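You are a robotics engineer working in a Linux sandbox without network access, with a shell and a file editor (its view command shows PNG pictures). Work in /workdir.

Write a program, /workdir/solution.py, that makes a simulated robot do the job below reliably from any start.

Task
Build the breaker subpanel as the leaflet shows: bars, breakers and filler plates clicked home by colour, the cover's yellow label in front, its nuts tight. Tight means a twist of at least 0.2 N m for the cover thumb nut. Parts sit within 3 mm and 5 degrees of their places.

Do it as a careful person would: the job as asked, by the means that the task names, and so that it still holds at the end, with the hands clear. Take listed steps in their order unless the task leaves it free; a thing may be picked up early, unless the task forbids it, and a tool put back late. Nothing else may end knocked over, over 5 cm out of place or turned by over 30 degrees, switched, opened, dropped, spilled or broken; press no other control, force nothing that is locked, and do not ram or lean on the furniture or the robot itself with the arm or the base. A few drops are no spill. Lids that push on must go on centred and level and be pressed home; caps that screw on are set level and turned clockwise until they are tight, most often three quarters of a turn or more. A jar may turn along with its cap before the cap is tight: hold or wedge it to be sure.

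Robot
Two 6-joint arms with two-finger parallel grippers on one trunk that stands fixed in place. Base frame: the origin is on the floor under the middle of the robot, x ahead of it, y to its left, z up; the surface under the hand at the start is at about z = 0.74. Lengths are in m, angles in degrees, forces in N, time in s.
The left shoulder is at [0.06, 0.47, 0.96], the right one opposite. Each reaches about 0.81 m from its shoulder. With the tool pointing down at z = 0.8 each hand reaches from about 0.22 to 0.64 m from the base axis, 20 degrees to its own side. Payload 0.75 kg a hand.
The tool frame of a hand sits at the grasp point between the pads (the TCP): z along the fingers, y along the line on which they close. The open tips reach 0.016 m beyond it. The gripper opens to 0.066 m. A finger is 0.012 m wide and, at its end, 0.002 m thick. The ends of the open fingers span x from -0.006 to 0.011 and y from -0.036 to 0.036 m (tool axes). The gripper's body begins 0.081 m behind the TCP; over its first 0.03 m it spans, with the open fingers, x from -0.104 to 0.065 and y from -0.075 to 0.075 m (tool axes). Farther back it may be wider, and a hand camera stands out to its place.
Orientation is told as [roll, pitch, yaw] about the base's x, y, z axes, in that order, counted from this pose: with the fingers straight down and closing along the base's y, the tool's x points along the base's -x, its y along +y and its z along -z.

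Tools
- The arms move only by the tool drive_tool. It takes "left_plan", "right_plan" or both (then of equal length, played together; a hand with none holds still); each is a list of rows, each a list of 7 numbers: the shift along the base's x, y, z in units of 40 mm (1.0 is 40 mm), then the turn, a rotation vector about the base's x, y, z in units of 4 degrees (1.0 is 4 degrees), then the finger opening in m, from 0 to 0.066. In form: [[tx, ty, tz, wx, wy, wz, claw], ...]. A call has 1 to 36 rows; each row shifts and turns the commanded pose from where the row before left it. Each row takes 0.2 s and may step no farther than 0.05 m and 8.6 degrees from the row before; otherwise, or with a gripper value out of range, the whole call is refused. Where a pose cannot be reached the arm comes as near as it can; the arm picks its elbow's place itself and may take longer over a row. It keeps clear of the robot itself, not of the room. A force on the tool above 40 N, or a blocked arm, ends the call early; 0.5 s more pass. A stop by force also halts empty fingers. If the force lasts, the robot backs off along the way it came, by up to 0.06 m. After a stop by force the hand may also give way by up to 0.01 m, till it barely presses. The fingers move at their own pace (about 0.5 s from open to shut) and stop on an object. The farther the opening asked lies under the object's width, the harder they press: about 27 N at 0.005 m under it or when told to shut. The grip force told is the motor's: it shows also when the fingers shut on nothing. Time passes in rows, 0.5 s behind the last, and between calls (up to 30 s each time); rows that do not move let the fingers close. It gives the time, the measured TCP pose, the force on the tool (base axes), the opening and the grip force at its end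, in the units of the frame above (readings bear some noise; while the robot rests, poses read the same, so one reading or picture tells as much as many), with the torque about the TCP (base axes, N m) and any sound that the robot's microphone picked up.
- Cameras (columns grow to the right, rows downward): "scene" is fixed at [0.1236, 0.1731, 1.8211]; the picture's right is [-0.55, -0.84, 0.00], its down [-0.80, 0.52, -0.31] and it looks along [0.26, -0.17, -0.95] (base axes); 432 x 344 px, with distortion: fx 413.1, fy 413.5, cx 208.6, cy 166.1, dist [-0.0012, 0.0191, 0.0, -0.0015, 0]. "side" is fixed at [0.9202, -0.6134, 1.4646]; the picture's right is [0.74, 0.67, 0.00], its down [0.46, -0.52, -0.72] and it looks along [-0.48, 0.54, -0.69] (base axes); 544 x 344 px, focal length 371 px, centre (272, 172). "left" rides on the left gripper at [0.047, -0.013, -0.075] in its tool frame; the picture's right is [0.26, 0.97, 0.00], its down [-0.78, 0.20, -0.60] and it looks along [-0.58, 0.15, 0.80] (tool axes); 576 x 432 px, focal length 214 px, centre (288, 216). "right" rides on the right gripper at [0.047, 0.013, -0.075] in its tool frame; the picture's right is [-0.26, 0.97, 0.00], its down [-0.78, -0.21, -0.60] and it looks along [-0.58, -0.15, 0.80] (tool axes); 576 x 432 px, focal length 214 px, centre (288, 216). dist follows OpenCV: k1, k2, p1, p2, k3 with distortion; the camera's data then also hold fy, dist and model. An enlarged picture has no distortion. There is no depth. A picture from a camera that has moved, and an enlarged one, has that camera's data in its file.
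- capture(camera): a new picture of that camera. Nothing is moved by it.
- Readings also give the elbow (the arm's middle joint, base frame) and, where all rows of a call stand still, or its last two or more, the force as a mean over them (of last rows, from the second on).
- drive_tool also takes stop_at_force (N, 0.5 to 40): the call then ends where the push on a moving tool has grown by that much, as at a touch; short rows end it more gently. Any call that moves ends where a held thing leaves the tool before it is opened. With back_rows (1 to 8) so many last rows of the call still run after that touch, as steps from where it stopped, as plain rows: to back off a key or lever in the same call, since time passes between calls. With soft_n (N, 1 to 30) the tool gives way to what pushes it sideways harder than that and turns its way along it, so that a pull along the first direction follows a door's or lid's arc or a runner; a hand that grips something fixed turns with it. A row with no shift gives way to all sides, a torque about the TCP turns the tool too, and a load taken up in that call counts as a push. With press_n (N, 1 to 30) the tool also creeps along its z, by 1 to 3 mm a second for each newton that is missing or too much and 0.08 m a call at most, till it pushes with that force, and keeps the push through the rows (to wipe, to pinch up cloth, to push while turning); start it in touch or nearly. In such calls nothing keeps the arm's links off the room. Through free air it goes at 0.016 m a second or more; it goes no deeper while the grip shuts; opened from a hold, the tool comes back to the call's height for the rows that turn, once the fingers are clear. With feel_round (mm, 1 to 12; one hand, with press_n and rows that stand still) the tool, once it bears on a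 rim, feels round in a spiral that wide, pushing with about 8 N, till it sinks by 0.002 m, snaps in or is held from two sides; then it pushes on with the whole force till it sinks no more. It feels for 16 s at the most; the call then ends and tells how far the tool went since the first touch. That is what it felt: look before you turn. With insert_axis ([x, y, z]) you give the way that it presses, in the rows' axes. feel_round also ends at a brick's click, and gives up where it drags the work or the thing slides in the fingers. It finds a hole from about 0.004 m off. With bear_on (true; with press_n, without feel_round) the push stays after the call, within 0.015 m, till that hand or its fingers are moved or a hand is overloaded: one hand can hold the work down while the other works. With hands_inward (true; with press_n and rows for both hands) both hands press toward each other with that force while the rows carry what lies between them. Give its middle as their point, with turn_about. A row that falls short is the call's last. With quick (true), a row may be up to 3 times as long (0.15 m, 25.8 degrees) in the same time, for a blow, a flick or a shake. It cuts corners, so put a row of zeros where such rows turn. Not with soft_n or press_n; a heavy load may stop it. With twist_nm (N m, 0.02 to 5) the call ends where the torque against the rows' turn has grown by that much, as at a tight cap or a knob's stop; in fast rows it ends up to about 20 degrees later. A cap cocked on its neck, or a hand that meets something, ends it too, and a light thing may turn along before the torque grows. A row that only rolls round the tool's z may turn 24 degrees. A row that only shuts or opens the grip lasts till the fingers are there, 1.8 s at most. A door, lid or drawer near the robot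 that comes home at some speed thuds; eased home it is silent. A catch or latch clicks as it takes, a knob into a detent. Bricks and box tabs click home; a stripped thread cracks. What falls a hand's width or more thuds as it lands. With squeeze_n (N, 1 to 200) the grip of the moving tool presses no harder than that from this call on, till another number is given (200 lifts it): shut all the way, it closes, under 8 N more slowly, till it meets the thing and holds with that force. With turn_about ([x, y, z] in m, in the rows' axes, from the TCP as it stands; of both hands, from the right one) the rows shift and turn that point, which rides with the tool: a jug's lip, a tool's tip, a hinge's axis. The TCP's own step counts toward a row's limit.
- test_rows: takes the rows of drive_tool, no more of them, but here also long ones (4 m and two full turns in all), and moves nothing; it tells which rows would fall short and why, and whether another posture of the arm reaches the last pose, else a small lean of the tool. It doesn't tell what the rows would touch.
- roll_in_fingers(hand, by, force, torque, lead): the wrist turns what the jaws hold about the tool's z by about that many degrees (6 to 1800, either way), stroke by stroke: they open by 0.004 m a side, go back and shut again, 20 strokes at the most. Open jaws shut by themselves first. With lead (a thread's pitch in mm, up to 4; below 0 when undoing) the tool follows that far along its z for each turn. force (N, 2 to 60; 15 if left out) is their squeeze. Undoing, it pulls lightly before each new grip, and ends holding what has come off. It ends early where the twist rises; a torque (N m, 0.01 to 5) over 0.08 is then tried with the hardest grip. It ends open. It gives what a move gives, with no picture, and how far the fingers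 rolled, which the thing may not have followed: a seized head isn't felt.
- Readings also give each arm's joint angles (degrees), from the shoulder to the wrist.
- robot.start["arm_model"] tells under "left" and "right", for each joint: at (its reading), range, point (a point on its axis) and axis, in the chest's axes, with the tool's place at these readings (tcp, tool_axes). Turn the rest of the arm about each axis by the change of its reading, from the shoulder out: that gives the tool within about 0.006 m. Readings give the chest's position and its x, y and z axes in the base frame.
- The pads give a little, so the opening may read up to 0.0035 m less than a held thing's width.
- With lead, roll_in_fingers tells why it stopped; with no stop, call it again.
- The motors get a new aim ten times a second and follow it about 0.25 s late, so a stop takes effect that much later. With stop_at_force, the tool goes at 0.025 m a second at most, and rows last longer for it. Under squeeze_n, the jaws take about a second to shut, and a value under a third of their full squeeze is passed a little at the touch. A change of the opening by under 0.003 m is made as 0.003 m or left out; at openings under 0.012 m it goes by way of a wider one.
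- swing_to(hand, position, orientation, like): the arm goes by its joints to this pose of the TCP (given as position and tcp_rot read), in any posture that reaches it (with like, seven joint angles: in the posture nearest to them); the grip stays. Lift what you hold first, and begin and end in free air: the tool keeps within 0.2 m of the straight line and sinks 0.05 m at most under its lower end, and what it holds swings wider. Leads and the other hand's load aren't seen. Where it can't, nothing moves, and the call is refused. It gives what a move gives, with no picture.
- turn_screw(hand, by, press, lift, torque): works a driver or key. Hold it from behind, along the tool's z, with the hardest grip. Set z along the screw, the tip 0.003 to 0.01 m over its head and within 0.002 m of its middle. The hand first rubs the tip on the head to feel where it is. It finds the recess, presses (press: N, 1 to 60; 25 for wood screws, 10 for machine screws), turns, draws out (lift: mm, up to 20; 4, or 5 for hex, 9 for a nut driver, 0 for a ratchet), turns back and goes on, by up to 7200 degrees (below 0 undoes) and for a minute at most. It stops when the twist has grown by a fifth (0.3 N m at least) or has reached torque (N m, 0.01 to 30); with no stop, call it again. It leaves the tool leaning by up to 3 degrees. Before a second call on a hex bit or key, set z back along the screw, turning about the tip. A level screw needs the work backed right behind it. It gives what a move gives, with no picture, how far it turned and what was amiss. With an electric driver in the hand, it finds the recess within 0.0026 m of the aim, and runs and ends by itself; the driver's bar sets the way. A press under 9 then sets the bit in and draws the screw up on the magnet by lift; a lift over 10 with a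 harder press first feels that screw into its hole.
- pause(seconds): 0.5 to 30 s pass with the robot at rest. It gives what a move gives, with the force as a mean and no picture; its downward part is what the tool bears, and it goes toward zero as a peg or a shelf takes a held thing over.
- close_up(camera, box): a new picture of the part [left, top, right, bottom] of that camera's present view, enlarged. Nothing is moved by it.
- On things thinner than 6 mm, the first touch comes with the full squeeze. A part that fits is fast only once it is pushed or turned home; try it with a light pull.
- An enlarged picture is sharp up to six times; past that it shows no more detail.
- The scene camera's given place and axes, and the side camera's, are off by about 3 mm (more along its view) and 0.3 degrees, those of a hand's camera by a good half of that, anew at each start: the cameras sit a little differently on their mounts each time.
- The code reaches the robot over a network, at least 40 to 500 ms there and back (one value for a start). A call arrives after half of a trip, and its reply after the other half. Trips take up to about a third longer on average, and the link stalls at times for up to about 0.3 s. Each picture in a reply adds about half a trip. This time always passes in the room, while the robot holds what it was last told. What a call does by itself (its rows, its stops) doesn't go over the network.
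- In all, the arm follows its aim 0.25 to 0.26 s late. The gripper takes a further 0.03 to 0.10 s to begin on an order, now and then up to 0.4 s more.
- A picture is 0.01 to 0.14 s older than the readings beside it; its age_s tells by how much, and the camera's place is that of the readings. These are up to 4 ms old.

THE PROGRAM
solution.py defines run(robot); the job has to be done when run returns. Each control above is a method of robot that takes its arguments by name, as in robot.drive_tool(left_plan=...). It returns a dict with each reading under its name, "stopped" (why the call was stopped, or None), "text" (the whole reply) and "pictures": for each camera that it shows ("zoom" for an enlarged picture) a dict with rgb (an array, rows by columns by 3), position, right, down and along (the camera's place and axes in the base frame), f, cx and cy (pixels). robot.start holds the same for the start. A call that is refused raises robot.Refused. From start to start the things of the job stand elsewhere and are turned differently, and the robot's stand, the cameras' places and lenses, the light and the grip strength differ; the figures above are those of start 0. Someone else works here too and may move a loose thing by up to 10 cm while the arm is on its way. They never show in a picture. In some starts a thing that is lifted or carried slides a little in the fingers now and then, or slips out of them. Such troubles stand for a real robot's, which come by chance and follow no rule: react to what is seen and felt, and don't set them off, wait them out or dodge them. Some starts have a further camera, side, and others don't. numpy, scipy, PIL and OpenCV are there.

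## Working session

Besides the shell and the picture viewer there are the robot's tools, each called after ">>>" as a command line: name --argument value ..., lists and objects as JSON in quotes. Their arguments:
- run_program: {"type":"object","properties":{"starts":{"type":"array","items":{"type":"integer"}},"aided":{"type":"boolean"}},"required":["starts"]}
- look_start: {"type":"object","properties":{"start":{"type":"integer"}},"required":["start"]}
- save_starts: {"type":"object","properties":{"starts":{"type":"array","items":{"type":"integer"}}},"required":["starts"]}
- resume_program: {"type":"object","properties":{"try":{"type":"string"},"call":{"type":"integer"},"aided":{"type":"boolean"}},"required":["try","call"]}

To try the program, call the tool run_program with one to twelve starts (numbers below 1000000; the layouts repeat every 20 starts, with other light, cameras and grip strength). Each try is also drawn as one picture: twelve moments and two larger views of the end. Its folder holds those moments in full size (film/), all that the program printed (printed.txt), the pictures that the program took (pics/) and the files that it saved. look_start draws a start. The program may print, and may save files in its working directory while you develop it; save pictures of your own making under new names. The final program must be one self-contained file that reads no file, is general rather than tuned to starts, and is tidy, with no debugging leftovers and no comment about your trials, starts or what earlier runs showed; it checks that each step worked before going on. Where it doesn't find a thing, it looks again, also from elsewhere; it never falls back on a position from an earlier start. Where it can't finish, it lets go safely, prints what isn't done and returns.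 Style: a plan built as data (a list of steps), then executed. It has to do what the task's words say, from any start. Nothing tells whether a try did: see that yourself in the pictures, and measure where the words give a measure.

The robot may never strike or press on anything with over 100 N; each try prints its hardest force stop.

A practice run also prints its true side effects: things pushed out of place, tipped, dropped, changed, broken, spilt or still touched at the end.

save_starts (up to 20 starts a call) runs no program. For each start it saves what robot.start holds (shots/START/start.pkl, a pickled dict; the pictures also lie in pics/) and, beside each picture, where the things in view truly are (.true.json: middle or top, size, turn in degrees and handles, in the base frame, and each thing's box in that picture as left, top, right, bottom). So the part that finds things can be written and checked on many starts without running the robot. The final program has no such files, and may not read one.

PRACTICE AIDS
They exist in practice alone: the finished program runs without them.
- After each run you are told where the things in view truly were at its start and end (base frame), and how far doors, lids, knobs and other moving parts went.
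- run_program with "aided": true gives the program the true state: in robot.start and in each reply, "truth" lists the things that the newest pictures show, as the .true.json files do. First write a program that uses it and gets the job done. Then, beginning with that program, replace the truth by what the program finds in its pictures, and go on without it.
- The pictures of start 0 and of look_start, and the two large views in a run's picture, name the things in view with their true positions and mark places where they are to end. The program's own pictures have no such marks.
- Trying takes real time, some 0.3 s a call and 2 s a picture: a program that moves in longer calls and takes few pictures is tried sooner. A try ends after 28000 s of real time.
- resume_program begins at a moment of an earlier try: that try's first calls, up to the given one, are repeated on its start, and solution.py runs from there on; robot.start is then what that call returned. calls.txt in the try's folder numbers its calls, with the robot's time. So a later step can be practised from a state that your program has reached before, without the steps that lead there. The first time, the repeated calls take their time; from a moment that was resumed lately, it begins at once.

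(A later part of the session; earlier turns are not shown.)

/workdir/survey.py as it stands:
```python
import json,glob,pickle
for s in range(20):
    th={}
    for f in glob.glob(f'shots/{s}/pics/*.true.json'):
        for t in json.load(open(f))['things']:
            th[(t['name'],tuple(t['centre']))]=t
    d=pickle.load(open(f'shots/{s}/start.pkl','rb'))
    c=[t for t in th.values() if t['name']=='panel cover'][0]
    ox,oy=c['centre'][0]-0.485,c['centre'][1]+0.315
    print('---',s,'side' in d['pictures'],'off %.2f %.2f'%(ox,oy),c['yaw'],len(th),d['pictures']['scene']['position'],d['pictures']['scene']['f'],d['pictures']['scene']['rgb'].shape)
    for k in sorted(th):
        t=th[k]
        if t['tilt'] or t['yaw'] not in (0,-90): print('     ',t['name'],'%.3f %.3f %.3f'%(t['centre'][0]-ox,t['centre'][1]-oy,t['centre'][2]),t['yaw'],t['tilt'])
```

```bash
cd /workdir && cat src/d_chain.py src/e_models.py src/g_hand.py
```

```text
# ---------------------------------------------------------------- the arms' kinematics

DOWN = np.diag([-1.0, 1.0, -1.0])
HAND_AXES = np.array([[0.0, 0, 1], [0, 1, 0], [-1, 0, 0]])


def spin(axis, angle):
    c, s = np.cos(angle), np.sin(angle)
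    i, j = (axis + 1) % 3, (axis + 2) % 3
    R = np.eye(3)
    R[i, i], R[i, j], R[j, i], R[j, j] = c, -s, s, c
    return R


class Chain:
    """Waist, shoulder, elbow, forearm roll, wrist pitch and tool roll, in radians and alike for both arms."""

    def __init__(self, start, side):
        model = start["arm_model"][side]
        points = np.array(model["point"])
        mirror = np.sign(model["axis"][0][2])
        self.signs = np.array([mirror, 1, 1, mirror, 1, mirror])
        self.shoulder = points[1] + np.array(start["chest position"])
        upper = points[3] - points[1]
        self.upper, self.fore = np.linalg.norm(upper), np.linalg.norm(points[5] - points[3])
        self.hand = np.linalg.norm(np.array(model["tcp"]) - points[5])
        self.kink = np.arctan2(np.hypot(*upper[:2]), upper[2]) - np.radians(model["at"][1])
        self.limits = np.sort(np.radians(np.delete(model["range"], 2, 0)) * self.signs[:, None])

    def angles(self, told):
        return np.radians(np.delete(told, 2)) * self.signs

    def links(self, q):
        """The tool's pose, and each joint's axis with a point on it."""
        waist = spin(2, q[0])
        elbow = self.shoulder + waist @ spin(1, q[1] + self.kink) @ Z * self.upper
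        fore = waist @ spin(1, q[1] + q[2] - np.pi / 2)
        wrist = elbow + fore[:, 0] * self.fore
        hand = fore @ spin(0, q[3]) @ spin(1, q[4])
        tool = pose(wrist + hand[:, 0] * self.hand, hand @ spin(0, q[5]) @ HAND_AXES)
        axes = np.array([Z, waist[:, 1], waist[:, 1], fore[:, 0], hand[:, 1], hand[:, 0]])
        return tool, axes, np.array([self.shoulder, self.shoulder, elbow, wrist, wrist, wrist])

    def forward(self, q):
        return self.links(q)[0]

    def jacobian(self, q, point=None):
        tool, axes, points = self.links(q)
        return np.hstack([np.cross(axes, (tool[:3, 3] if point is None else point) - points), axes]).T

    def stretch(self, T):
        return np.linalg.norm(T[:3, 3] - T[:3, 2] * self.hand - self.shoulder)

    def inverse(self, T):
        """The joint angles for a tool pose, with the elbow up and the wrist bent down. Too far: the arm is straight."""
        w = T[:3, 3] - T[:3, 2] * self.hand - self.shoulder
        a, b, c = self.upper, self.fore, np.linalg.norm(w)
        bend = np.arccos(np.clip((c * c - a * a - b * b) / (2 * a * b), -1, 1))
        lean = np.arctan2(np.hypot(w[0], w[1]), w[2]) - np.arctan2(b * np.sin(bend), a + b * np.cos(bend))
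        waist = np.arctan2(w[1], w[0])
        M = (spin(2, waist) @ spin(1, lean + bend - np.pi / 2)).T @ T[:3, :3] @ HAND_AXES.T
        return np.array([waist, lean - self.kink, bend + self.kink, np.arctan2(M[1, 0], -M[2, 0]),
                         np.arccos(np.clip(M[0, 0], -1, 1)), np.arctan2(M[0, 1], M[0, 2])])


# ---------------------------------------------------------------- the kit (mm; the origin is on the board, under the box's middle)

WOOD, BOARD, PINE = (175, 150, 100), (105, 95, 70), (160, 120, 70)
STEEL, SILVER, BRASS, COPPER = (145, 160, 180), (200, 200, 200), (175, 145, 60), (185, 105, 55)
BLACK, SLATE = (50, 50, 54), (62, 64, 70)
COLOURS = {"white": (205, 215, 220), "green": (55, 145, 80), "red": (205, 55, 55), "blue": (60, 100, 190),
           "yellow": (225, 200, 50), "orange": (215, 105, 35)}
BOTH = (-1, 1)
PITCH, ROW, PAN, RIM, SHEET = 26.22, 43.0, 11.0, 53.0, 2.0
HOLDER, HOLDER_FLOOR, STUD, STUD_TOP, RIB = 121.0, 25.0, (89.0, 134.0), 69.4, 125.0


def roofed(xs, ys, zs, rise, inset, colour):
    (x0, x1), (y0, y1) = sorted(xs), sorted(ys)
    rings = [[(x0 + i, y0 + i, z), (x1 - i, y0 + i, z), (x1 - i, y1 - i, z), (x0 + i, y1 - i, z)]
             for i, z in ((0, zs[1]), (inset, zs[1] + rise))]
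    return [block(xs, ys, zs, colour), Solid(*rings, colour, trusted=False)]


def box_model():
    solids = [block((-102, 102), (-147, 147), (0, 4), (70, 82, 95), trusted=False),
              block((-91, 91), (-96.5, 96.5), (4, PAN), SLATE),
              *roofed((-5.3, 5.3), (-96.5, 96.5), (PAN, 19), 3, 3.5, SLATE)]
    for s in BOTH:
        tint, y = COLOURS["white" if s > 0 else "green"], s * HOLDER
        solids += [block((s * 105, s * 102), (-150, 150), (0, RIM), STEEL),
                   block((-105, 105), (s * 150, s * 147), (0, RIM), STEEL),
                   block(around(s * ROW, 14), (-88, 88), (PAN, PAN + 0.3), COPPER),
                   block((-62, 62), around(y, 21.8), (4, HOLDER_FLOOR), tint),
                   *roofed((s * 80.9, s * 91), (-96.5, 96.5), (PAN, 16.8), 2.5, 3.5, SLATE)]
        solids += [block(around(s * ROW, 28), around(k * PITCH, 2), (PAN, 20), (130, 70, 40)) for k in range(-3, 4)]
        for t in BOTH:
            solids += [block((s * 76, s * 104), (t * 121, t * 149), (RIM - 3, RIM), STEEL),
                       disc((s * STUD[0], t * STUD[1]), 2.2, (RIM, STUD_TOP), SILVER, sides=8),
                       block((-50, 50), (y + t * 6.6, y + t * 10.9), (HOLDER_FLOOR, 28.3), tint),
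                       block((t * 55.6, t * 62), around(y, 21.8), (HOLDER_FLOOR, 28.3), tint)]
    return solids


def breaker_model(colour):
    poles = (-0.5, 0.5) if colour == "yellow" else (0,)
    more = PITCH * (len(poles) - 1)
    width = around(0, 24.6 + more)
    return [block((-36.8, 36.8), width, (0, 39.7), BLACK), block((-21.7, 21.7), width, (39.7, 57.6), BLACK),
            block((-3.9, 3.9), around(0, 11.9 + more), (57.6, 68.2), COLOURS[colour]),
            block((-20.15, 20.15), around(0, 21.4 + more), (57.6, 57.85), COLOURS[colour]),
            block((-25.3, 25.3), around(0, 24.9 + more), (15.6, 33.9), (255, 255, 255)),
            *[disc((s * 29.55, p * PITCH), 3.5, (39.7, 40), SILVER, sides=8) for s in BOTH for p in poles]]


def bar_model(colour):
    return [block((-55, 55), (-6, 6), (0, 14), BRASS if colour == "green" else (160, 160, 155)),
            block((-49.8, 49.8), (-6.25, 6.25), (10, 14.6), COLOURS[colour]),
            *[disc(((k - 3.5) * 12.58, 0), 3.3, (14.6, 16.5), (175, 175, 175), sides=8) for k in range(8)]]


def cover_model():
    sheet, paint = (0, SHEET), (SHEET, SHEET + 0.1)
    solids = [block((-19.6, 19.6), (-92.6, 92.6), sheet, STEEL), block((-11, 11), (-75, 75), paint, (235, 235, 235)),
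              block((-97, -75), (-65, 65), paint, COLOURS["yellow"])]
    for s in BOTH:
        solids += [block((s * 66.5, s * 105), (-92.6, 92.6), sheet, STEEL),
                   block((-105, 105), (s * 92.6, s * 150), sheet, STEEL),
                   block((-39.5, 39.5), around(s * RIB, 11.7), (SHEET, 18.6), STEEL),
                   *[disc((t * STUD[0], s * STUD[1]), 4.1, paint, BLACK, sides=8) for t in BOTH]]
    return solids


def filler_model():
    tint = COLOURS["orange"]
    return [block((-22.5, 22.5), (-12.2, 12.2), (0, 5), tint), block((-28, 28), (-12.5, 12.5), (5, 7), tint),
            block((-15.7, 15.7), (-5.9, 5.9), (7, 27.5), tint)]


def nut_model():
    return [disc((0, 0), 12.8, (0, 14), (190, 205, 225)), disc((0, 0), 3.2, (14, 14.1), BLACK, sides=8)]


BOX = box_model()
BENCH = [block((-210, 120), (-485, 405), (-12, 0), BOARD, trusted=False),
         block((-260, 600), (-800, 800), (-40, -12), WOOD, trusted=False)]

TIP = np.array([3.0, 0.0, 15.5]) * MM


def finger_model(width):
    sections = [(15.5, -2.5, 8.5, 0, 2.5), (-35, -16, 21, 2.5, 20), (-57, -21, 33, 3, 23), (-81, -15, 30, 3, 24)]
    rings = [[[(x, s * (width / 2 + y), z) for x, y in ((x0, y0), (x1, y0), (x1, y1), (x0, y1))]
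              for z, x0, x1, y0, y1 in sections] for s in BOTH]
    return [Solid(a, b, BLACK, trusted=False) for finger in rings for a, b in zip(finger, finger[1:])]


# ---------------------------------------------------------------- one hand: moves and looks in the box's frame

WIDEST = 66.0
PLAY = np.radians([0.12, 0.9, 0.5, 0.16, 0.32, 0.14])
STIFFNESS = np.array([72.0, 280, 410, 25, 140, 20])
DOUBT = np.concatenate([np.full(3, 7 * MM), np.radians([1.2, 0.4, 0.6, 2.5, 2, 2.5]),
                        np.array([1.2, 1.2, 2.5]) * MM, np.radians([0.2] * 3)])
LEFT_OVER = np.concatenate([np.full(3, 0.7 * MM), np.radians([0.15] * 3)])


def moved_to(point, origin):
    """Takes a twist about the origin to the same twist about the point."""
    M = np.eye(6)
    M[:3, 3:] = np.cross(np.eye(3), point - origin).T
    return M


def both(R):
    return np.kron(np.eye(2), R[:3, :3])


def own(twist):
    return nudged(np.eye(4), twist)


class Hand:
    """An arm with what its camera has taught about it: offsets of its base, its joints and the camera's mount."""

    def __init__(self, robot, side, base):
        self.robot, self.side, self.base = robot, side, base
        self.chain = Chain(robot.start, side)
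        self.reading = robot.start
        self.aim, self.opening, self.lag = self.told, WIDEST, np.zeros(6)
        self.lens = inv(self.told) @ View(robot.start["pictures"][side]).told
        self.error, self.covariance, self.rest = np.zeros(len(DOUBT)), np.diag(DOUBT ** 2), np.eye(4)
        self.sounds = ""

    @property
    def told(self):
        axes = Rotation.from_euler("xyz", self.reading[self.side + "_tcp_rot"], degrees=True).as_matrix()
        return pose(self.reading[self.side + "_position"], axes @ DOWN)

    @property
    def width(self):
        return self.reading[self.side + "_gripper_width"] / MM

    @property
    def root(self):
        return shifted(self.base, self.error[:3])

    @property
    def joints(self):
        return self.chain.inverse(self.told) + self.error[3:9]

    @property
    def tool(self):
        return self.forward(self.joints)

    @property
    def camera(self):
        return self.tool @ self.lens @ own(self.error[9:])

    def forward(self, q):
        return self.root @ self.chain.forward(q) @ self.rest

    def inverse(self, T):
        return self.chain.inverse(inv(self.root) @ T @ inv(self.rest))

    def stretch(self, T):
        return self.chain.stretch(inv(self.root) @ T)

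    def jacobian(self, q, point):
        return both(self.root) @ self.chain.jacobian(q, apply(inv(self.root), point))

    # ------------------------------------------------ moving

    def send(self, aims, **options):
        """Drives the motors' aim through these joint angles, a row for each (more where the step is long)."""
        rows = []
        for q in aims:
            T = self.chain.forward(q - self.error[3:9])
            step = gap(self.aim, T)
            parts = int(max(np.linalg.norm(step[:3]) / 0.049, np.degrees(np.linalg.norm(step[3:])) / 8.5)) + 1
            rows += [[*(step[:3] / parts / 0.04), *(np.degrees(step[3:]) / parts / 4), self.opening * MM]] * parts
            self.aim = T
        for first in range(0, len(rows), 36):
            self.reading = self.robot.drive_tool(**{self.side + "_plan": rows[first:first + 36]}, **options)
            if self.reading["stopped"]:
                self.aim, self.lag = self.told, np.zeros(6)
                return False
        return True

    @property
    def aimed(self):
        return self.chain.inverse(self.aim) + self.error[3:9]

    def play(self, postures, free=True, **options):
        """Goes through these postures, each joint's aim ahead of it by its friction. Free moves teach the true aim."""
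        aims, last = [], self.joints if free else self.aimed - self.lag
        for q in postures:
            self.lag = np.clip(self.lag + 20 * (q - last), -PLAY, PLAY)
            aims.append(q + self.lag)
            last = q
        done = self.send(aims, **options)
        if done and free:
            short = self.aimed - self.joints
            self.lag = np.where(np.abs(self.lag) < PLAY, np.clip(short, -PLAY, PLAY), self.lag)
            self.aim = self.chain.forward(self.chain.inverse(self.aim) - 0.8 * (short - self.lag))
        return done

    def swing(self, start, end, pace=1.0):
        """Postures on the way from one to another, joint by joint."""
        poses = [self.forward(q) for q in np.linspace(start, end, 9)]
        steps = np.array([gap(A, B) for A, B in zip(poses, poses[1:])])
        rows = 8 * max(np.linalg.norm(steps[:, :3], axis=1).max() / 0.04,
                       np.degrees(np.linalg.norm(steps[:, 3:], axis=1)).max() / 7.5) / pace
        return list(np.linspace(start, end, int(rows) + 2)[1:])

    def line(self, start, end, step=0.02):
        """Postures on the straight way from one tool pose to another."""
        way = gap(start, end)
        rows = int(max(np.linalg.norm(way[:3]) / step, np.degrees(np.linalg.norm(way[3:])) / 7)) + 1
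        return [self.inverse(between(start, end, (i + 1) / rows)) for i in range(rows)]

    # ------------------------------------------------ looking

    def picture(self, box=None):
        if box is None:
            view = View(self.robot.capture(camera=self.side)["pictures"][self.side])
        else:
            view = View(self.robot.close_up(camera=self.side, box=box)["pictures"]["zoom"])
        self.place(view)
        return view

    def place(self, view):
        """Gives a picture just taken its camera's best known place."""
        view.frame = self.tool @ self.lens @ own(self.error[9:]) @ inv(self.told @ self.lens) @ view.told

    def slopes(self, about):
        """How the camera's pose (a twist about a point) changes with the offsets and with the unexplained rest."""
        camera, tool = self.camera, self.tool
        return np.hstack([np.eye(6, 3), self.jacobian(self.joints, about), moved_to(about, camera[:3, 3]) @ both(camera),
                          moved_to(about, tool[:3, 3]) @ both(tool)])

    def spread(self):
        n = len(DOUBT)
        covariance = np.diag(np.concatenate([np.zeros(n), LEFT_OVER ** 2]))
        covariance[:n, :n] = self.covariance
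        return covariance

    def learn(self, slopes, off, noise):
        prior = self.spread()
        gain = prior @ slopes.T @ np.linalg.inv(slopes @ prior @ slopes.T + noise)
        change, n = gain @ off, len(DOUBT)
        self.error, self.rest = self.error + change[:n], own(change[n:])
        self.covariance = (prior - gain @ slopes @ prior)[:n, :n]

    def register(self, view, solids, others):
        """Fits the box with what is fixed in it to the picture, and learns from that where the hand truly is."""
        self.rest = np.eye(4)
        self.place(view)
        about = view.eye + view.frame[:3, 2] * 0.15
        slopes = self.slopes(about)
        free = np.linalg.cholesky(slopes @ self.spread() @ slopes.T + np.diag((2 * LEFT_OVER) ** 2))
        found = fit([view], solids, np.eye(4), free, others, about)
        if found.share > 0.45 and found.count > 60:
            off = np.concatenate([apply(inv(found.T), about) - about, -rotvec(found.T)])
            self.learn(slopes, off, 0.3 * found.covariance)
            self.place(view)
        return found
```

```bash
cd /workdir && cat lib1.py lib2.py lib3.py; cat runs/014_start3/solution.py
```

```text
import pickle,sys,time
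for f in ('a_head','b_solids','c_vision','d_chain'): exec(open(f'/workdir/src/{f}.py').read())
LOG=[]
def dump(): pickle.dump(LOG,open('log.pkl','wb'))
def told(r,h): return pose(r[h+'_position'],Rotation.from_euler('xyz',r[h+'_tcp_rot'],degrees=True).as_matrix()@DOWN)
def leaning(p,lean,az,roll=0):
    return pose(p,turn(Z,az)@turn(Y,-lean)@DOWN@turn(Z,roll))
class JArm:
    def __init__(s,robot,h):
        s.r=robot;s.h=h;s.c=Chain(robot.start,h);s.last=robot.start;s.cmd=told(s.last,h);s.w=.066;s.hist=[]
    def play(s,poses,**kw):
        rows=[]
        for T in poses:
            g=gap(s.cmd,T);rows.append([*(g[:3]/.04),*(np.degrees(g[3:])/4),s.w]);s.cmd=T
        for i in range(0,len(rows),36): s.last=s.r.drive_tool(**{s.h+'_plan':rows[i:i+36]},**kw)
        s.hist.append((s.cmd,{k:v for k,v in s.last.items() if k not in('pictures','text')}))
    def go(s,T,tail=0,**kw):
        g=gap(s.cmd,T);n=max(1,int(np.ceil(max(np.linalg.norm(g[:3])/.035,np.degrees(np.linalg.norm(g[3:]))/8))))
        s.play([between(s.cmd,T,(i+1)/n) for i in range(n)]+[T]*tail,**kw)
    def q(s):
        return s.c.angles(s.last[s.h+'_joint angles'])
    def snap(s,tag='',cam=None,box=None):
        cam=cam or s.h
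        p=s.r.close_up(camera=cam,box=box)['pictures']['zoom'] if box else s.r.capture(camera=cam)['pictures'][cam]
        LOG.append((tag,p,{**{k:v for k,v in s.last.items() if k not in('pictures','text')},'cmd':s.cmd}));return p
import glob
exec(open('/workdir/lib1.py').read())
exec(open('/workdir/src/e_models.py').read())
from PIL import Image
np.set_printoptions(precision=2,suppress=True,linewidth=200)
def save(name,im): Image.fromarray(im).save(f'/workdir/v/{name}.png')
def finger_solids(w):
    S=[]
    for s in(-1,1):
        y=w/2
        def sec(z,x0,x1,t): return [(x0,s*y,z),(x1,s*y,z),(x1,s*(y+t),z),(x0,s*(y+t),z)]
        S.append(Solid(sec(18,-6,11,4),sec(-75,-36,42,40),(40,40,40),trusted=False))
    return S
def draw(view,outs,scale=1):
    im=cv2.resize((255*(view.rgb/255.)**.7).astype(np.uint8),None,fx=scale,fy=scale,interpolation=cv2.INTER_CUBIC)
    for o in outs:
        if not len(o): continue
        o.search(3);off=np.abs(o.found);ok=((off<1.2)&(o.strength>.15)).any(1)
        for p,t,k in zip(o.pixels,o.tangent,ok):
            a,b=(p-t*1.2)*scale-.5,(p+t*1.2)*scale-.5
            cv2.line(im,tuple(np.rint(a*16).astype(int)),tuple(np.rint(b*16).astype(int)),(0,255,0) if k else (255,0,255),1,cv2.LINE_AA,4)
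    return im
def tile(ims,cols):
    h=max(i.shape[0] for i in ims);w=max(i.shape[1] for i in ims)
    W=np.zeros((h*((len(ims)+cols-1)//cols),w*cols,3),np.uint8)
    for k,i in enumerate(ims): W[h*(k//cols):h*(k//cols)+i.shape[0],w*(k%cols):w*(k%cols)+i.shape[1]]=i
    return W
OFF={0:(0,0),6:(0,0),12:(0,0),16:(0,0),4:(0,-.05),9:(0,-.05),14:(0,-.05),17:(0,-.05),18:(0,-.05),3:(.05,0),11:(.05,0),13:(.05,0),5:(.05,-.05),1:(.1,0),19:(.1,0),2:(.05,.05),7:(.05,.05),8:(0,.1),10:(0,.05),15:(.05,.1)}
def kit(s): o=OFF[s%20];return pose((.49+o[0],.005+o[1],.752))
exec(open('/workdir/lib2.py').read())
exec(open('/workdir/src/g_hand.py').read())
import os
def startno(): return int(os.getcwd().split('start')[-1])
def brief(r): return {k:v for k,v in r.items() if k not in('pictures',)}
def look(a,tag='',extra=(),fixed=()):
    v=a.picture();f=a.register(v,BOX+list(fixed),placed(finger_model(a.width),a.tool)+placed(BENCH,np.eye(4))+list(extra))
    LOG.append((tag,dict(rgb=v.rgb,f=v.f,frame=v.frame,told=v.told,tool=a.tool,side=a.side,error=a.error.copy()),brief(a.reading)))
    print('look',tag,'share %.2f n %d'%(f.share,f.count),'off',f.T[:3,3]*1000,'rest',a.rest[:3,3]*1000)
    return v
def asview(p):
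    v=View(dict(rgb=p['rgb'],f=p['f'],cx=p['rgb'].shape[1]/2,cy=p['rgb'].shape[0]/2,position=p['frame'][:3,3],right=p['frame'][:3,0],down=p['frame'][:3,1],along=p['frame'][:3,2]));return v
def travel(a,T):
    q=a.inverse(T);P=a.swing(a.joints,q);last=P[-2] if len(P)>1 else a.joints
    return a.play(P[:-1]+[last+(q-last)*k for k in(.6,.9,1)])
def glide(a,T,step=.02,free=True,**kw):
    S=a.tool if free else a.forward(a.aimed-a.lag)
    P=a.line(S,T,step);last=P[-2] if len(P)>1 else a.inverse(S);q=P[-1]
    return a.play(P[:-1]+[last+(q-last)*k for k in(.6,.9,1)],free,**kw)
def grip(a,w,n=2,**kw):
    a.opening=w;a.send([a.aimed]*n,**kw)
def say(a,tag):
    r=a.reading;h=a.side
    print(tag,'t %.0f'%r['clock'],'tool',a.tool[:3,3]*1000,'aim-tool',gap(a.tool,a.forward(a.aimed))[:3]*1000,'F',np.array(r[h+'_contact_force']),'w %.1f'%a.width,'g',r[h+'_grip_force'],r['stopped'] or '',[ (k,v) for k,v in r.items() if 'sound' in k or 'hear' in k])

_print=print
def print(*a,**k):
    if 'runs' in os.getcwd():
        with open('log.txt','a') as f: _print(*a,file=f,**k)
    else: _print(*a,**k)
def gripping(tip,closing,lean):
    """closing: heading of the tool's y; the tool leans towards heading closing-90."""
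    return leaning(tip,lean,closing-90)@pose(-TIP)
def approach(a,T,tol=.6*MM,ztol=1*MM,tries=7,point=None):
    p=np.zeros(3) if point is None else point
    for k in range(tries):
        now=a.tool;off=apply(T,p)-apply(now,p);tw=np.degrees(gap(now,T)[3:])
        print('   appr',off*1000,tw)
        if np.linalg.norm(off[:2])<tol and abs(off[2])<ztol and np.linalg.norm(tw)<1: return True
        if np.linalg.norm(off)>10*MM: glide(a,shifted(T,-off*4*MM/np.linalg.norm(off)*[0,0,1]),.012)
        elif np.linalg.norm(tw)>.8: glide(a,T)
        else:
            q=a.joints;dq=np.r_[np.linalg.solve(a.jacobian(q,apply(now,p))[:3,:3],off),0,0,0]
            a.play([q+dq*.7,q+dq])
    return False
def push(a,point,forces,q0=None):
    q0=a.joints;tau=a.jacobian(q0,point).T@np.r_[0,0,-1,0,0,0];base=a.aimed;z0=a.tool
    for F in forces:
        q=q0+tau*F/STIFFNESS+np.clip(tau*F/STIFFNESS*20,-PLAY,PLAY)
        ok=a.send([(a.aimed+q)/2,q,q]);say(a,'push %d'%F);print('      moved',(apply(a.tool@inv(z0),point)-point)*1000,np.degrees(gap(z0,a.tool)[3:]),'dq',np.degrees(a.joints-q0),'cmd',np.degrees(q-q0));sound(a)
        if not ok or 'click' in a.reading['text']: break
def sound(a):
    t=[l for l in a.reading['text'].split('\n') if not l.startswith(('left_','right_','chest','clock','left j','right j'))]
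    if t: print('   TEXT',t)
exec(open('/workdir/lib3.py').read())
def run(robot):
    try: go(robot)
    finally: dump()
def held_fit(a,v,S,held,others):
    f=fit([v],S,a.tool@held,freedom(1.5,3),placed(finger_model(a.width),a.tool)+others,about=apply(a.tool,TIP),spacing=4)
    h=inv(a.tool)@f.T;g=gap(a.tool@held,f.T)
    print('held share %.2f n %d'%(f.share,f.count),g[:3]*1000,np.degrees(g[3:]),'doubt %.2f'%(f.doubt(f.T[:3,3])*1000),'at',f.T[:3,3]*1000,np.degrees(rotvec(f.T)));LOG[-1][1]['part']=f.T
    return h
def see(a,tag,S,P,D,fixed):
    v=look(a,tag,placed(S,P)+fixed);f=fit([v],S,P,freedom(2,2),placed(finger_model(a.width),a.tool)+placed(BOX+BENCH,np.eye(4))+fixed,spacing=4)
    print(tag,'%.2f %d'%(f.share,f.count),(inv(D)@f.T)[:3,3]*1000,np.degrees(rotvec(f.T)));LOG[-1][1]['part']=f.T;return f.T
def go(robot):
    s=startno();K=kit(s)
    L,R=[Hand(robot,h,inv(K)) for h in('left','right')]
    travel(R,inv(K)@leaning([0.3,-.45,1.05],0,0))
    a=L
    for p,lean,az in(((-.14,.06,.16),5,-20),((-.06,.12,.15),25,-80),((-.1,.03,.15),35,5)):
        travel(a,leaning(p,lean,az));look(a,'cal')
    fixed=[]
    for (colour,at,slot,closing,lean) in (('red',(-42,245),(1,0),56,40),('blue',(-42,185),(-1,3),90,25)):
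        S=breaker_model(colour);P=pose((at[0]*MM,at[1]*MM,0))
        G=gripping(np.array([0,0,63.5])*MM+turn(Z,closing-90)@X*3*MM*np.sin(np.radians(lean))/.7,closing,lean)
        a.opening=30
        travel(a,shifted(P@G,(0,0,.07)));glide(a,shifted(P@G,(0,0,.025)))
        v=look(a,'pick');f=fit([v],S,P,freedom([3,3,1],[.3,.3,4]),placed(finger_model(a.width),a.tool)+placed(BENCH,np.eye(4)),spacing=4)
        print('part %.2f %d'%(f.share,f.count),f.T[:3,3]*1000,np.degrees(rotvec(f.T)));P=f.T;LOG[-1][1]['part']=P
        approach(a,P@G,1*MM);say(a,'at part')
        grip(a,0,4);say(a,'gripped');held=inv(a.tool)@P
        glide(a,shifted(P@G,(0,0,.095)));say(a,'lifted')
        D=pose((slot[0]*ROW*MM,slot[1]*PITCH*MM,PAN*MM))
        travel(a,shifted(D,(0,0,.085))@inv(held))
        for hgt in(.035,.018):
            glide(a,shifted(D,(0,0,hgt))@inv(held))
            v=look(a,'above',placed(S,a.tool@held)+fixed);held=held_fit(a,v,S,held,placed(BOX+BENCH,np.eye(4))+fixed)
        approach(a,shifted(D,(0,0,.013))@inv(held),point=held[:3,3])
        for hgt in(.009,.005,.001,-.003):
            glide(a,shifted(D,(0,0,hgt))@inv(held),free=False);say(a,'down');print('      part',(inv(D)@a.tool@held)[:3,3]*1000,np.degrees(rotvec(a.tool@held)));sound(a)
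        if s==3:
            push(a,apply(a.tool,TIP),(5,10,15,20,25,30))
            v=look(a,'pushed',placed(S,a.tool@held)+fixed);held=held_fit(a,v,S,held,placed(BOX+BENCH,np.eye(4))+fixed)
            a.lag*=0;a.send([a.joints]*2)
        P=a.tool@held
        grip(a,26,3);sound(a)
        glide(a,shifted(a.tool,(0,0,.025)))
        P=see(a,'after',S,P,D,fixed)
        if s!=3:
            top=apply(P,(0,0,.0682));az=heading(top-apply(a.root,a.chain.shoulder))
            T=leaning(top,lean,az)@pose((-.0075,0,-.0155));a.opening=0
            glide(a,shifted(T,(0,0,.015)));approach(a,shifted(T,(0,0,.004)),point=TIP);glide(a,shifted(T,(0,0,-.002)),free=False);say(a,'touch')
            push(a,top,(5,10,15,20,25,30))
            P=see(a,'pushed',S,P,D,fixed)
            a.lag*=0;a.send([a.joints]*2);glide(a,shifted(a.tool,(0,0,.02)));grip(a,40)
            P=see(a,'after',S,P,D,fixed)
        fixed+=placed(S,P)
        glide(a,shifted(a.tool,(0,0,.06)))
```

View /workdir/start0/pics/000_scene.png

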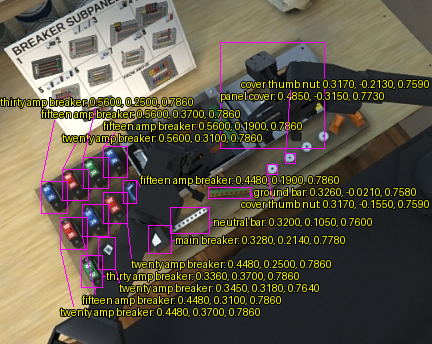

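```bash
cd /workdir && python3 survey.py; ls v | head -80; ls runs runs/014_start3 runs/014_start3/*/ | head -80; cat shots/1/pics/*scene.true.json | head -60
```

```text
--- 0 True off 0.00 0.00 -90.0 16 [0.1236 0.1731 1.8211] 413.1 (344, 432, 3)
      ground bar 0.326 -0.021 0.758 27.0 90
      main breaker 0.328 0.214 0.778 38.0 90
      twenty amp breaker 0.345 0.318 0.764 35.0 90
--- 1 True off 0.10 0.00 -90.0 16 [0.2878 0.3517 1.9715] 430.2 (344, 432, 3)
      neutral bar 0.337 0.100 0.758 27.0 90
      twenty amp breaker 0.329 0.308 0.764 19.0 90
--- 2 True off 0.05 0.05 -90.0 16 [0.6739 0.4216 2.1448] 472.2 (344, 432, 3)
      cover thumb nut 0.313 -0.201 0.759 -59.0 0
      main breaker 0.349 0.217 0.778 13.0 90
      thirty amp breaker 0.542 0.238 0.764 33.0 90
--- 3 True off 0.05 0.00 -90.0 16 [ 0.4894 -0.1421  2.2222] 442.9 (344, 432, 3)
--- 4 True off 0.00 -0.05 -90.0 16 [0.1664 0.0989 1.8397] 389.6 (344, 432, 3)
      main breaker 0.348 0.248 0.778 34.0 90
      thirty amp breaker 0.542 0.245 0.764 19.0 90
--- 5 True off 0.05 -0.05 -90.0 16 [ 0.7036 -0.2167  1.8516] 360.8 (344, 432, 3)
      ground bar 0.335 -0.031 0.758 29.0 90
      main breaker 0.320 0.241 0.778 38.0 90
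      neutral bar 0.304 0.104 0.758 145.0 90
      thirty amp breaker 0.318 0.379 0.764 78.0 90
--- 6 True off 0.00 0.00 -90.0 16 [ 0.5569 -0.295   2.2166] 455.3 (344, 432, 3)
      cover thumb nut 0.300 -0.208 0.759 -99.0 0
      cover thumb nut 0.303 -0.142 0.759 -8.0 0
      fifteen amp breaker 0.556 0.381 0.764 75.0 90
      ground bar 0.317 -0.016 0.758 85.0 90
--- 7 True off 0.05 0.05 -90.0 16 [ 0.6844 -0.1011  2.2047] 472.2 (344, 432, 3)
      cover thumb nut 0.303 -0.207 0.759 53.0 0
      ground bar 0.306 0.032 0.758 -177.0 90
      neutral bar 0.309 0.137 0.758 57.0 90
--- 8 True off 0.00 0.10 -90.0 16 [ 0.4831 -0.1197  2.2147] 439.0 (344, 432, 3)
      cover thumb nut 0.300 -0.207 0.759 139.0 0
      thirty amp breaker 0.548 0.249 0.764 38.0 90
--- 9 True off 0.00 -0.05 -90.0 16 [0.196  0.114  1.8607] 411.5 (344, 432, 3)
      main breaker 0.357 0.224 0.778 13.0 90
      twenty amp breaker 0.442 0.381 0.764 33.0 90
--- 10 True off 0.00 0.05 -90.0 16 [-0.0224  0.3036  2.1306] 472.2 (344, 432, 3)
      fifteen amp breaker 0.538 0.365 0.764 35.0 90
      main breaker 0.346 0.239 0.778 13.0 90
      thirty amp breaker 0.344 0.378 0.764 47.0 90
--- 11 True off 0.05 0.00 -90.0 16 [ 0.9221 -0.0259  2.1369] 472.2 (344, 432, 3)
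      cover thumb nut 0.315 -0.201 0.759 10.0 0
--- 12 True off 0.00 0.00 -90.0 16 [0.0872 0.2396 1.8252] 416.7 (344, 432, 3)
      cover thumb nut 0.297 -0.208 0.759 -81.0 0
      fifteen amp breaker 0.549 0.375 0.764 63.0 90
      ground bar 0.318 -0.009 0.758 63.0 90
--- 13 True off 0.05 0.00 -90.0 16 [ 0.6935 -0.0138  2.2032] 472.2 (344, 432, 3)
      fifteen amp breaker 0.552 0.197 0.764 71.0 90
      neutral bar 0.318 0.119 0.758 161.0 90
--- 14 True off 0.00 -0.05 -90.0 16 [ 0.5771 -0.0898  1.8512] 383.0 (344, 432, 3)
      main breaker 0.332 0.239 0.778 13.0 90
      twenty amp breaker 0.556 0.303 0.764 33.0 90
--- 15 True off 0.05 0.10 -90.0 16 [ 0.2363 -0.2383  1.8199] 323.5 (344, 432, 3)
      neutral bar 0.304 0.142 0.758 -170.0 90
--- 16 True off 0.00 0.00 -90.0 16 [0.0695 0.2079 2.1684] 472.2 (344, 432, 3)
      cover thumb nut 0.301 -0.144 0.759 142.0 0
--- 17 True off 0.00 -0.05 -90.0 16 [ 0.64   -0.1641  2.2166] 472.2 (344, 432, 3)
      cover thumb nut 0.304 -0.212 0.759 19.0 0
      twenty amp breaker 0.445 0.363 0.764 19.0 90
--- 18 True off 0.00 -0.05 -90.0 16 [ 0.5503 -0.0857  1.8682] 386.8 (344, 432, 3)
      cover thumb nut 0.334 -0.164 0.759 -3.0 0
      fifteen amp breaker 0.568 0.357 0.764 23.0 90
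      main breaker 0.323 0.243 0.778 14.0 90
      neutral bar 0.324 0.132 0.758 27.0 90
      twenty amp breaker 0.348 0.321 0.786 -72.0 0
--- 19 True off 0.10 0.00 -90.0 16 [ 0.3134 -0.3379  1.8204] 329.6 (344, 432, 3)
      cover thumb nut 0.300 -0.138 0.759 -129.0 0
      fifteen amp breaker 0.427 0.204 0.764 98.0 90
      main breaker 0.313 0.215 0.778 25.0 90
      neutral bar 0.303 0.110 0.758 40.0 90
a.png
m.png
m2.png
m3.png
scenes_a.png
scenes_b.png
runs:
002_start1
003_start1
004_start1
005_start8
006_start8
007_start8
008_start8
009_start16
009_start8
010_start15
010_start16
010_start19
010_start3
011_start11
011_start3
012_start3
013_start11
013_start3
014_start11
014_start3
015_start23
015_start3
016_start23
016_start3
016_start43
016_start63

runs/014_start3:
calls.txt
film
film.png
log.pkl
log.txt
pics
printed.txt
solution.py

runs/014_start3/film/:
00_0s.png
01_11s.png
02_23s.png
03_35s.png
04_47s.png
05_60s.png
06_78s.png
07_90s.png
08_101s.png
09_114s.png
10_128s.png
11_135s.png

runs/014_start3/pics/:
000_left.json
000_left.png
000_right.json
000_right.png
000_scene.json
000_scene.png
000_side.json
000_side.png
004_left.json
004_left.png
006_left.json
006_left.png
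010_left.json
010_left.png
014_left.json
014_left.png
029_left.json
029_left.png
031_left.json
031_left.png
051_left.json
051_left.png
057_left.json
057_left.png
062_left.json
062_left.png
071_left.json
{"time_s": 0.0, "things": [{"name": "panel cover", "centre": [0.585, -0.315, 0.773], "size": [0.3, 0.21, 0.019], "yaw": -90.0, "tilt": 0, "foot_top_z": [0.764, 0.783], "box": [214, 33, 322, 134]}, {"name": "twenty amp breaker", "centre": [0.548, 0.25, 0.786], "size": [0.025, 0.074, 0.069], "yaw": -90.0, "tilt": 0, "foot_top_z": [0.752, 0.821], "box": [149, 213, 175, 238]}, {"name": "twenty amp breaker", "centre": [0.66, 0.31, 0.786], "size": [0.025, 0.074, 0.069], "yaw": -90.0, "tilt": 0, "foot_top_z": [0.752, 0.821], "box": [105, 205, 132, 230]}, {"name": "thirty amp breaker", "centre": [0.436, 0.37, 0.786], "size": [0.025, 0.074, 0.069], "yaw": -90.0, "tilt": 0, "foot_top_z": [0.752, 0.821], "box": [151, 272, 179, 298]}, {"name": "fifteen amp breaker", "centre": [0.66, 0.19, 0.786], "size": [0.025, 0.074, 0.069], "yaw": -90.0, "tilt": 0, "foot_top_z": [0.752, 0.821], "box": [133, 173, 160, 198]}, {"name": "fifteen amp breaker", "centre": [0.66, 0.37, 0.786], "size": [0.025, 0.074, 0.069], "yaw": -90.0, "tilt": 0, "foot_top_z": [0.752, 0.821], "box": [90, 222, 118, 247]}, {"name": "twenty amp breaker", "centre": [0.429, 0.308, 0.764], "size": [0.025, 0.074, 0.069], "yaw": 19.0, "tilt": 90, "foot_top_z": [0.752, 0.777], "box": [164, 256, 195, 287]}, {"name": "fifteen amp breaker", "centre": [0.548, 0.31, 0.786], "size": [0.025, 0.074, 0.069], "yaw": -90.0, "tilt": 0, "foot_top_z": [0.752, 0.821], "box": [134, 229, 162, 255]}, {"name": "thirty amp breaker", "centre": [0.66, 0.25, 0.786], "size": [0.025, 0.074, 0.069], "yaw": -90.0, "tilt": 0, "foot_top_z": [0.752, 0.821],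 "box": [119, 188, 146, 214]}, {"name": "twenty amp breaker", "centre": [0.548, 0.37, 0.786], "size": [0.025, 0.074, 0.069], "yaw": -90.0, "tilt": 0, "foot_top_z": [0.752, 0.821], "box": [120, 246, 148, 272]}, {"name": "fifteen amp breaker", "centre": [0.548, 0.19, 0.786], "size": [0.025, 0.074, 0.069], "yaw": -90.0, "tilt": 0, "foot_top_z": [0.752, 0.821], "box": [163, 197, 189, 222]}, {"name": "main breaker", "centre": [0.436, 0.232, 0.786], "size": [0.051, 0.074, 0.069], "yaw": -90.0, "tilt": 0, "foot_top_z": [0.752, 0.821], "box": [180, 228, 214, 261]}, {"name": "neutral bar", "centre": [0.437, 0.1, 0.758], "size": [0.012, 0.11, 0.016], "yaw": 27.0, "tilt": 90, "foot_top_z": [0.752, 0.764], "box": [211, 193, 240, 226]}, {"name": "ground bar", "centre": [0.42, -0.04, 0.76], "size": [0.012, 0.11, 0.016], "yaw": 0.0, "tilt": 0, "foot_top_z": [0.752, 0.768], "box": [247, 161, 272, 193]}, {"name": "cover thumb nut", "centre": [0.417, -0.155, 0.759], "size": [0.026, 0.026, 0.014], "yaw": -90.0, "tilt": 0, "foot_top_z": [0.752, 0.766], "box": [278, 145, 287, 153]}, {"name": "cover thumb nut", "centre": [0.417, -0.213, 0.759], "size": [0.026, 0.026, 0.014], "yaw": -90.0, "tilt": 0, "foot_top_z": [0.752, 0.766], "box": [289, 130, 298, 140]}]}
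```

```bash
cd /workdir && ls runs/005_start8/pics runs/006_start8/pics runs/009_start16/pics runs/003_start1/pics | head -150 | tr '\n' ' '; cat mont.py; cat runs/014_start3/log.txt | head -70
```

```text
runs/003_start1/pics: 000_left.json 000_left.png 000_right.json 000_right.png 000_scene.json 000_scene.png 000_side.json 000_side.png 001_zoom.json 001_zoom.png 002_zoom.json 002_zoom.png 003_zoom.json 003_zoom.png 004_zoom.json 004_zoom.png 005_zoom.json 005_zoom.png 006_zoom.json 006_zoom.png 007_zoom.json 007_zoom.png 008_zoom.json 008_zoom.png  runs/005_start8/pics: 000_left.json 000_left.png 000_right.json 000_right.png 000_scene.json 000_scene.png 000_side.json 000_side.png 004_left.json 004_left.png 005_zoom.json 005_zoom.png 006_zoom.json 006_zoom.png 007_zoom.json 007_zoom.png 008_zoom.json 008_zoom.png 009_zoom.json 009_zoom.png 011_left.json 011_left.png 012_zoom.json 012_zoom.png 014_zoom.json 014_zoom.png 015_zoom.json 015_zoom.png 016_zoom.json 016_zoom.png 017_zoom.json 017_zoom.png 021_left.json 021_left.png 022_zoom.json 022_zoom.png 023_zoom.json 023_zoom.png 024_zoom.json 024_zoom.png 025_zoom.json 025_zoom.png 026_zoom.json 026_zoom.png  runs/006_start8/pics: 000_left.json 000_left.png 000_right.json 000_right.png 000_scene.json 000_scene.png 000_side.json 000_side.png 004_left.json 004_left.png 008_right.json 008_right.png 009_zoom.json 009_zoom.png 010_zoom.json 010_zoom.png 012_right.json 012_right.png 013_zoom.json 013_zoom.png 014_zoom.json 014_zoom.png 017_right.json 017_right.png 018_zoom.json 018_zoom.png 019_zoom.json 019_zoom.png 020_scene.json 020_scene.png 021_zoom.json 021_zoom.png 022_zoom.json 022_zoom.png 023_side.json 023_side.png 024_zoom.json 024_zoom.png 025_zoom.json 025_zoom.png  runs/009_start16/pics: 000_left.json 000_left.png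 000_right.json 000_right.png 000_scene.json 000_scene.png 000_side.json 000_side.png 006_left.json 006_left.png 009_left.json 009_left.png 013_left.json 013_left.png 016_left.json 016_left.png 020_left.json 020_left.png 023_left.json 023_left.png 026_left.json 026_left.png 030_left.json 030_left.png 033_left.json 033_left.png 037_left.json 037_left.png 040_left.json 040_left.png 095_left.json 095_left.png 098_left.json 098_left.png 102_left.json import sys
from PIL import Image
out=sys.argv[1]; cols=int(sys.argv[2]); sc=float(sys.argv[3]); fs=sys.argv[4:]
ims=[Image.open(f).convert('RGB') for f in fs]
ims=[i.resize((int(i.width*sc),int(i.height*sc)),Image.LANCZOS) for i in ims]
w=max(i.width for i in ims);h=max(i.height for i in ims)
W=Image.new('RGB',(w*cols,h*((len(ims)+cols-1)//cols)))
for k,i in enumerate(ims): W.paste(i,(w*(k%cols),h*(k//cols)))
W.save(out)
look cal share 0.79 n 238 off [-1.27 -4.4   7.24] rest [-0.04 -0.    0.02]
look cal share 0.73 n 455 off [ 2.09  4.36 -0.74] rest [-0.2  -0.03 -0.01]
look cal share 0.82 n 523 off [ 0.11 -0.42 -0.76] rest [-0.1   0.06 -0.38]
look pick share 0.66 n 135 off [ 1.17  0.12 -0.21] rest [-0.11 -0.2  -0.31]
part 0.73 192 [-42.43 245.52   0.31] [ 0.05 -0.13 -0.01]
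   appr [  1.8    0.07 -22.29] [ 0.04 -0.2   0.41]
   appr [ 2.07 -0.84 -3.4 ] [-0.33 -0.65  0.08]
   appr [-2.31  0.45 -2.  ] [-0.4  -0.05 -0.15]
   appr [ 1.72 -0.93  1.66] [-0.6  -0.61 -0.02]
   appr [2.07 1.45 1.28] [ 0.12 -0.63 -0.02]
   appr [-1.77  1.32 -1.6 ] [ 0.39 -0.23 -0.12]
   appr [-0.19  0.77 -1.28] [ 0.42 -0.15  0.07]
at part t 34 tool [-47.05 248.61  77.49] aim-tool [-4.85  2.01 -9.9 ] F [ 0.4 -0.3  2.6] w 30.0 g 0.1  []
gripped t 36 tool [-47.27 248.81  76.87] aim-tool [-4.62  1.81 -9.27] F [0.9 0.5 3.5] w 14.2 g 32.7  []
lifted t 39 tool [-45.06 245.47 171.49] aim-tool [ 1.27 -1.52 10.4 ] F [ 0.4  0.2 -6.9] w 14.2 g 33.0  []
look above share 0.71 n 231 off [ 0.25 -0.55  0.13] rest [ 0.18  0.12 -0.04]
held share 0.55 n 139 [ 1.18 -0.01 -0.92] [ 0.04 -0.16  0.12] doubt 0.33 at [45.26  3.6  41.11] [ 0.57 -0.26  0.52]
look above share 0.70 n 250 off [0.1  0.12 0.22] rest [ 0.07 -0.17  0.17]
held share 0.52 n 132 [-0.1   0.01  0.01] [ 0.03  0.34 -0.01] doubt 0.36 at [42.91  0.33 28.99] [-0.03 -0.01  0.12]
   appr [ 0.09 -0.33 -4.99] [ 0.03  0.01 -0.12]
   appr [-0.42  3.28 -2.39] [ 0.35 -0.08  0.26]
   appr [ 1.38 -0.72  3.25] [-0.17 -0.58  0.23]
   appr [-1.21  2.75 -3.09] [ 0.53 -0.08  0.2 ]
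   appr [ 2.2  -1.86  5.05] [-0.05 -0.65 -0.26]
   appr [ 0.08 -0.04  0.73] [ 0.3  -0.41 -0.22]
down t 56 tool [35.7   4.87 94.74] aim-tool [ -1.78  -0.26 -10.92] F [ 7.6 -8.3  0.5] w 14.2 g 32.9  []
      part [-1.18  1.53  6.29] [ 0.1  -0.1  -0.13]
down t 58 tool [35.6   4.87 94.54] aim-tool [ -1.74  -0.2  -14.71] F [-4.5  5.5  1.2] w 14.2 g 32.9  []
      part [-1.3   1.51  6.09] [ 0.1  -0.1  -0.23]
down t 60 tool [36.1   4.38 93.84] aim-tool [ -2.31   0.35 -18.01] F [-8.4  8.   2.7] w 14.2 g 33.0  []
      part [-0.79  1.03  5.39] [ 0.1  -0.1  -0.13]
down t 61 tool [36.33  4.4  89.54] aim-tool [ -2.61   0.38 -17.7 ] F [-8.9  9.2  5.1] w 14.2 g 33.2  []
      part [-0.5   1.14  1.09] [ 0.16 -0.15 -0.16]
push 5 t 63 tool [36.13  4.41 89.15] aim-tool [ -7.54   7.05 -28.18] F [ 5.6 -5.7  7.2] w 14.2 g 32.9  []
      moved [-0.21  0.05 -0.41] [ 0.18 -0.   -0.07] dq [-0.03  0.05 -0.07  0.11  0.14  0.03] cmd [ 0.    1.65  1.03 -0.35  0.74  0.03]
push 10 t 64 tool [35.44  6.12 89.66] aim-tool [-11.09   9.2  -42.04] F [ 11.8 -11.6  12.1] w 14.2 g 33.4  []
      moved [-0.9   1.79  0.09] [0.12 0.16 0.31] dq [ 0.   -0.35  0.58  0.34  0.03 -0.54] cmd [ 0.    2.4   1.56 -0.54  1.16  0.06]
push 15 t 66 tool [35.43  7.5  89.35] aim-tool [-15.53  11.87 -54.9 ] F [ 8.1 -6.1 16. ] w 14.2 g 32.8  []
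      moved [-0.92  3.14 -0.21] [0.05 0.2  0.24] dq [ 0.14 -0.58  1.08  0.07 -0.31 -0.23] cmd [ 0.    3.15  2.09 -0.73  1.57  0.09]
push 20 t 68 tool [36.29  9.98 88.38] aim-tool [-21.04  13.62 -66.9 ] F [10.9 -8.8 19.4] w 14.2 g 33.2  []
      moved [-0.15  5.68 -1.24] [-0.03  0.74  0.91] dq [ 0.35 -0.56  1.07 -0.13  0.07 -0.66] cmd [ 0.    3.9   2.62 -0.92  1.99  0.12]
push 25 t 69 tool [36.99 11.87 87.88] aim-tool [-26.6   16.16 -79.19] F [ 18.2 -15.4  25.5] w 14.5 g 32.8  []
      moved [ 0.55  7.57 -1.74] [-0.1   0.78  1.05] dq [ 0.53 -0.71  1.47 -0.21 -0.2  -0.63] cmd [ 0.    4.66  3.15 -1.11  2.41  0.15]
push 30 t 71 tool [36.96 12.34 87.68] aim-tool [-31.63  20.29 -91.57] F [ 13.3 -10.3  31.5] w 14.5 g 33.0  []
      moved [ 0.46  7.99 -1.95] [-0.36  1.07  1.22] dq [ 0.64 -0.76  1.57 -0.71 -0.23 -0.51] cmd [ 0.    5.41  3.67 -1.3   2.83  0.15]
look pushed share 0.67 n 276 off [-0.22 -0.37 -0.23] rest [-0.17  0.27 -0.1 ]
held share 0.62 n 133 [ 0.48 -8.91  1.55] [-7.43 -0.42 -1.04] doubt 0.50 at [42.51  0.16 12.11] [-7.64  0.56 -0.16]
look after share 0.70 n 261 off [-0.14 -0.03  0.  ] rest [-0.11  0.16  0.16]
after 0.66 152 [-0.21  0.81  2.91] [-0.01 -0.32  1.2 ]
look pick share 0.74 n 225 off [-0.7   0.55  0.04] rest [-0.43 -0.46  0.13]
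part 0.68 116 [-41.47 184.6   -0.31] [-0.08 -0.18  0.21]
   appr [  1.8   -2.86 -25.59] [-0.39  0.08  0.14]
   appr [-0.5   0.1  -4.51] [ 0.1   0.04 -0.33]
   appr [-0.21  0.7  -0.52] [ 0.01 -0.17  0.03]
at part t 90 tool [-43.52 184.01  79.01] aim-tool [ 1.   -2.21 -5.08] F [-5.2  5.2  1. ] w 30.4 g 0.1  []
gripped t 92 tool [-42.93 183.2   78.8 ] aim-tool [ 0.41 -1.41 -4.87] F [-6.4  5.2  1.9] w 12.2 g 33.1  []
lifted t 94 tool [-42.77 183.53 172.79] aim-tool [ 0.53 -1.95 10.78] F [ 1.6 -1.3 -6.1] w 12.2 g 33.0  []
look above share 0.82 n 343 off [-0.42  0.33  0.07] rest [-0.24 -0.04  0.31]
held share 0.67 n 117 [ 0.86 -0.94 -0.66] [-0.51  0.15 -0.48] doubt 0.58 at [-42.54  78.43  44.38] [-0.55 -0.1  -0.82]
look above share 0.80 n 348 off [-0.44 -0.07  0.21] rest [-0.13  0.06  0.33]
held share 0.67 n 109 [-0.62 -0.5   0.54] [-0.08  0.15  0.16] doubt 0.59 at [-43.51  78.45  29.09] [-0.26 -0.12  0.09]
   appr [ 0.51  0.21 -5.09] [ 0.26  0.12 -0.09]
   appr [-2.42  1.2  -1.29] [ 0.26  0.02 -0.49]
   appr [ 1.74 -2.25  3.26] [-0.19 -0.27 -0.22]
   appr [-2.23  3.06 -3.68] [ 0.61  0.43 -0.42]
   appr [ 2.01 -1.29  1.78] [-0.1  -0.38  0.03]
   appr [-0.09  0.47  0.  ] [ 0.   -0.29  0.18]
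down t 111 tool [-45.99  78.83  97.85] aim-tool [ -1.72   0.52 -10.13] F [ 1.9 -2.7  2. ] w 12.2 g 32.9  []
      part [-1.21  1.36  7.63] [ 0.19  0.07 -0.08]
down t 112 tool [-46.74  78.34  95.74] aim-tool [ -1.03   1.06 -12.01] F [ 0.7 -2.   3.1] w 12.2 g 32.8  []
```

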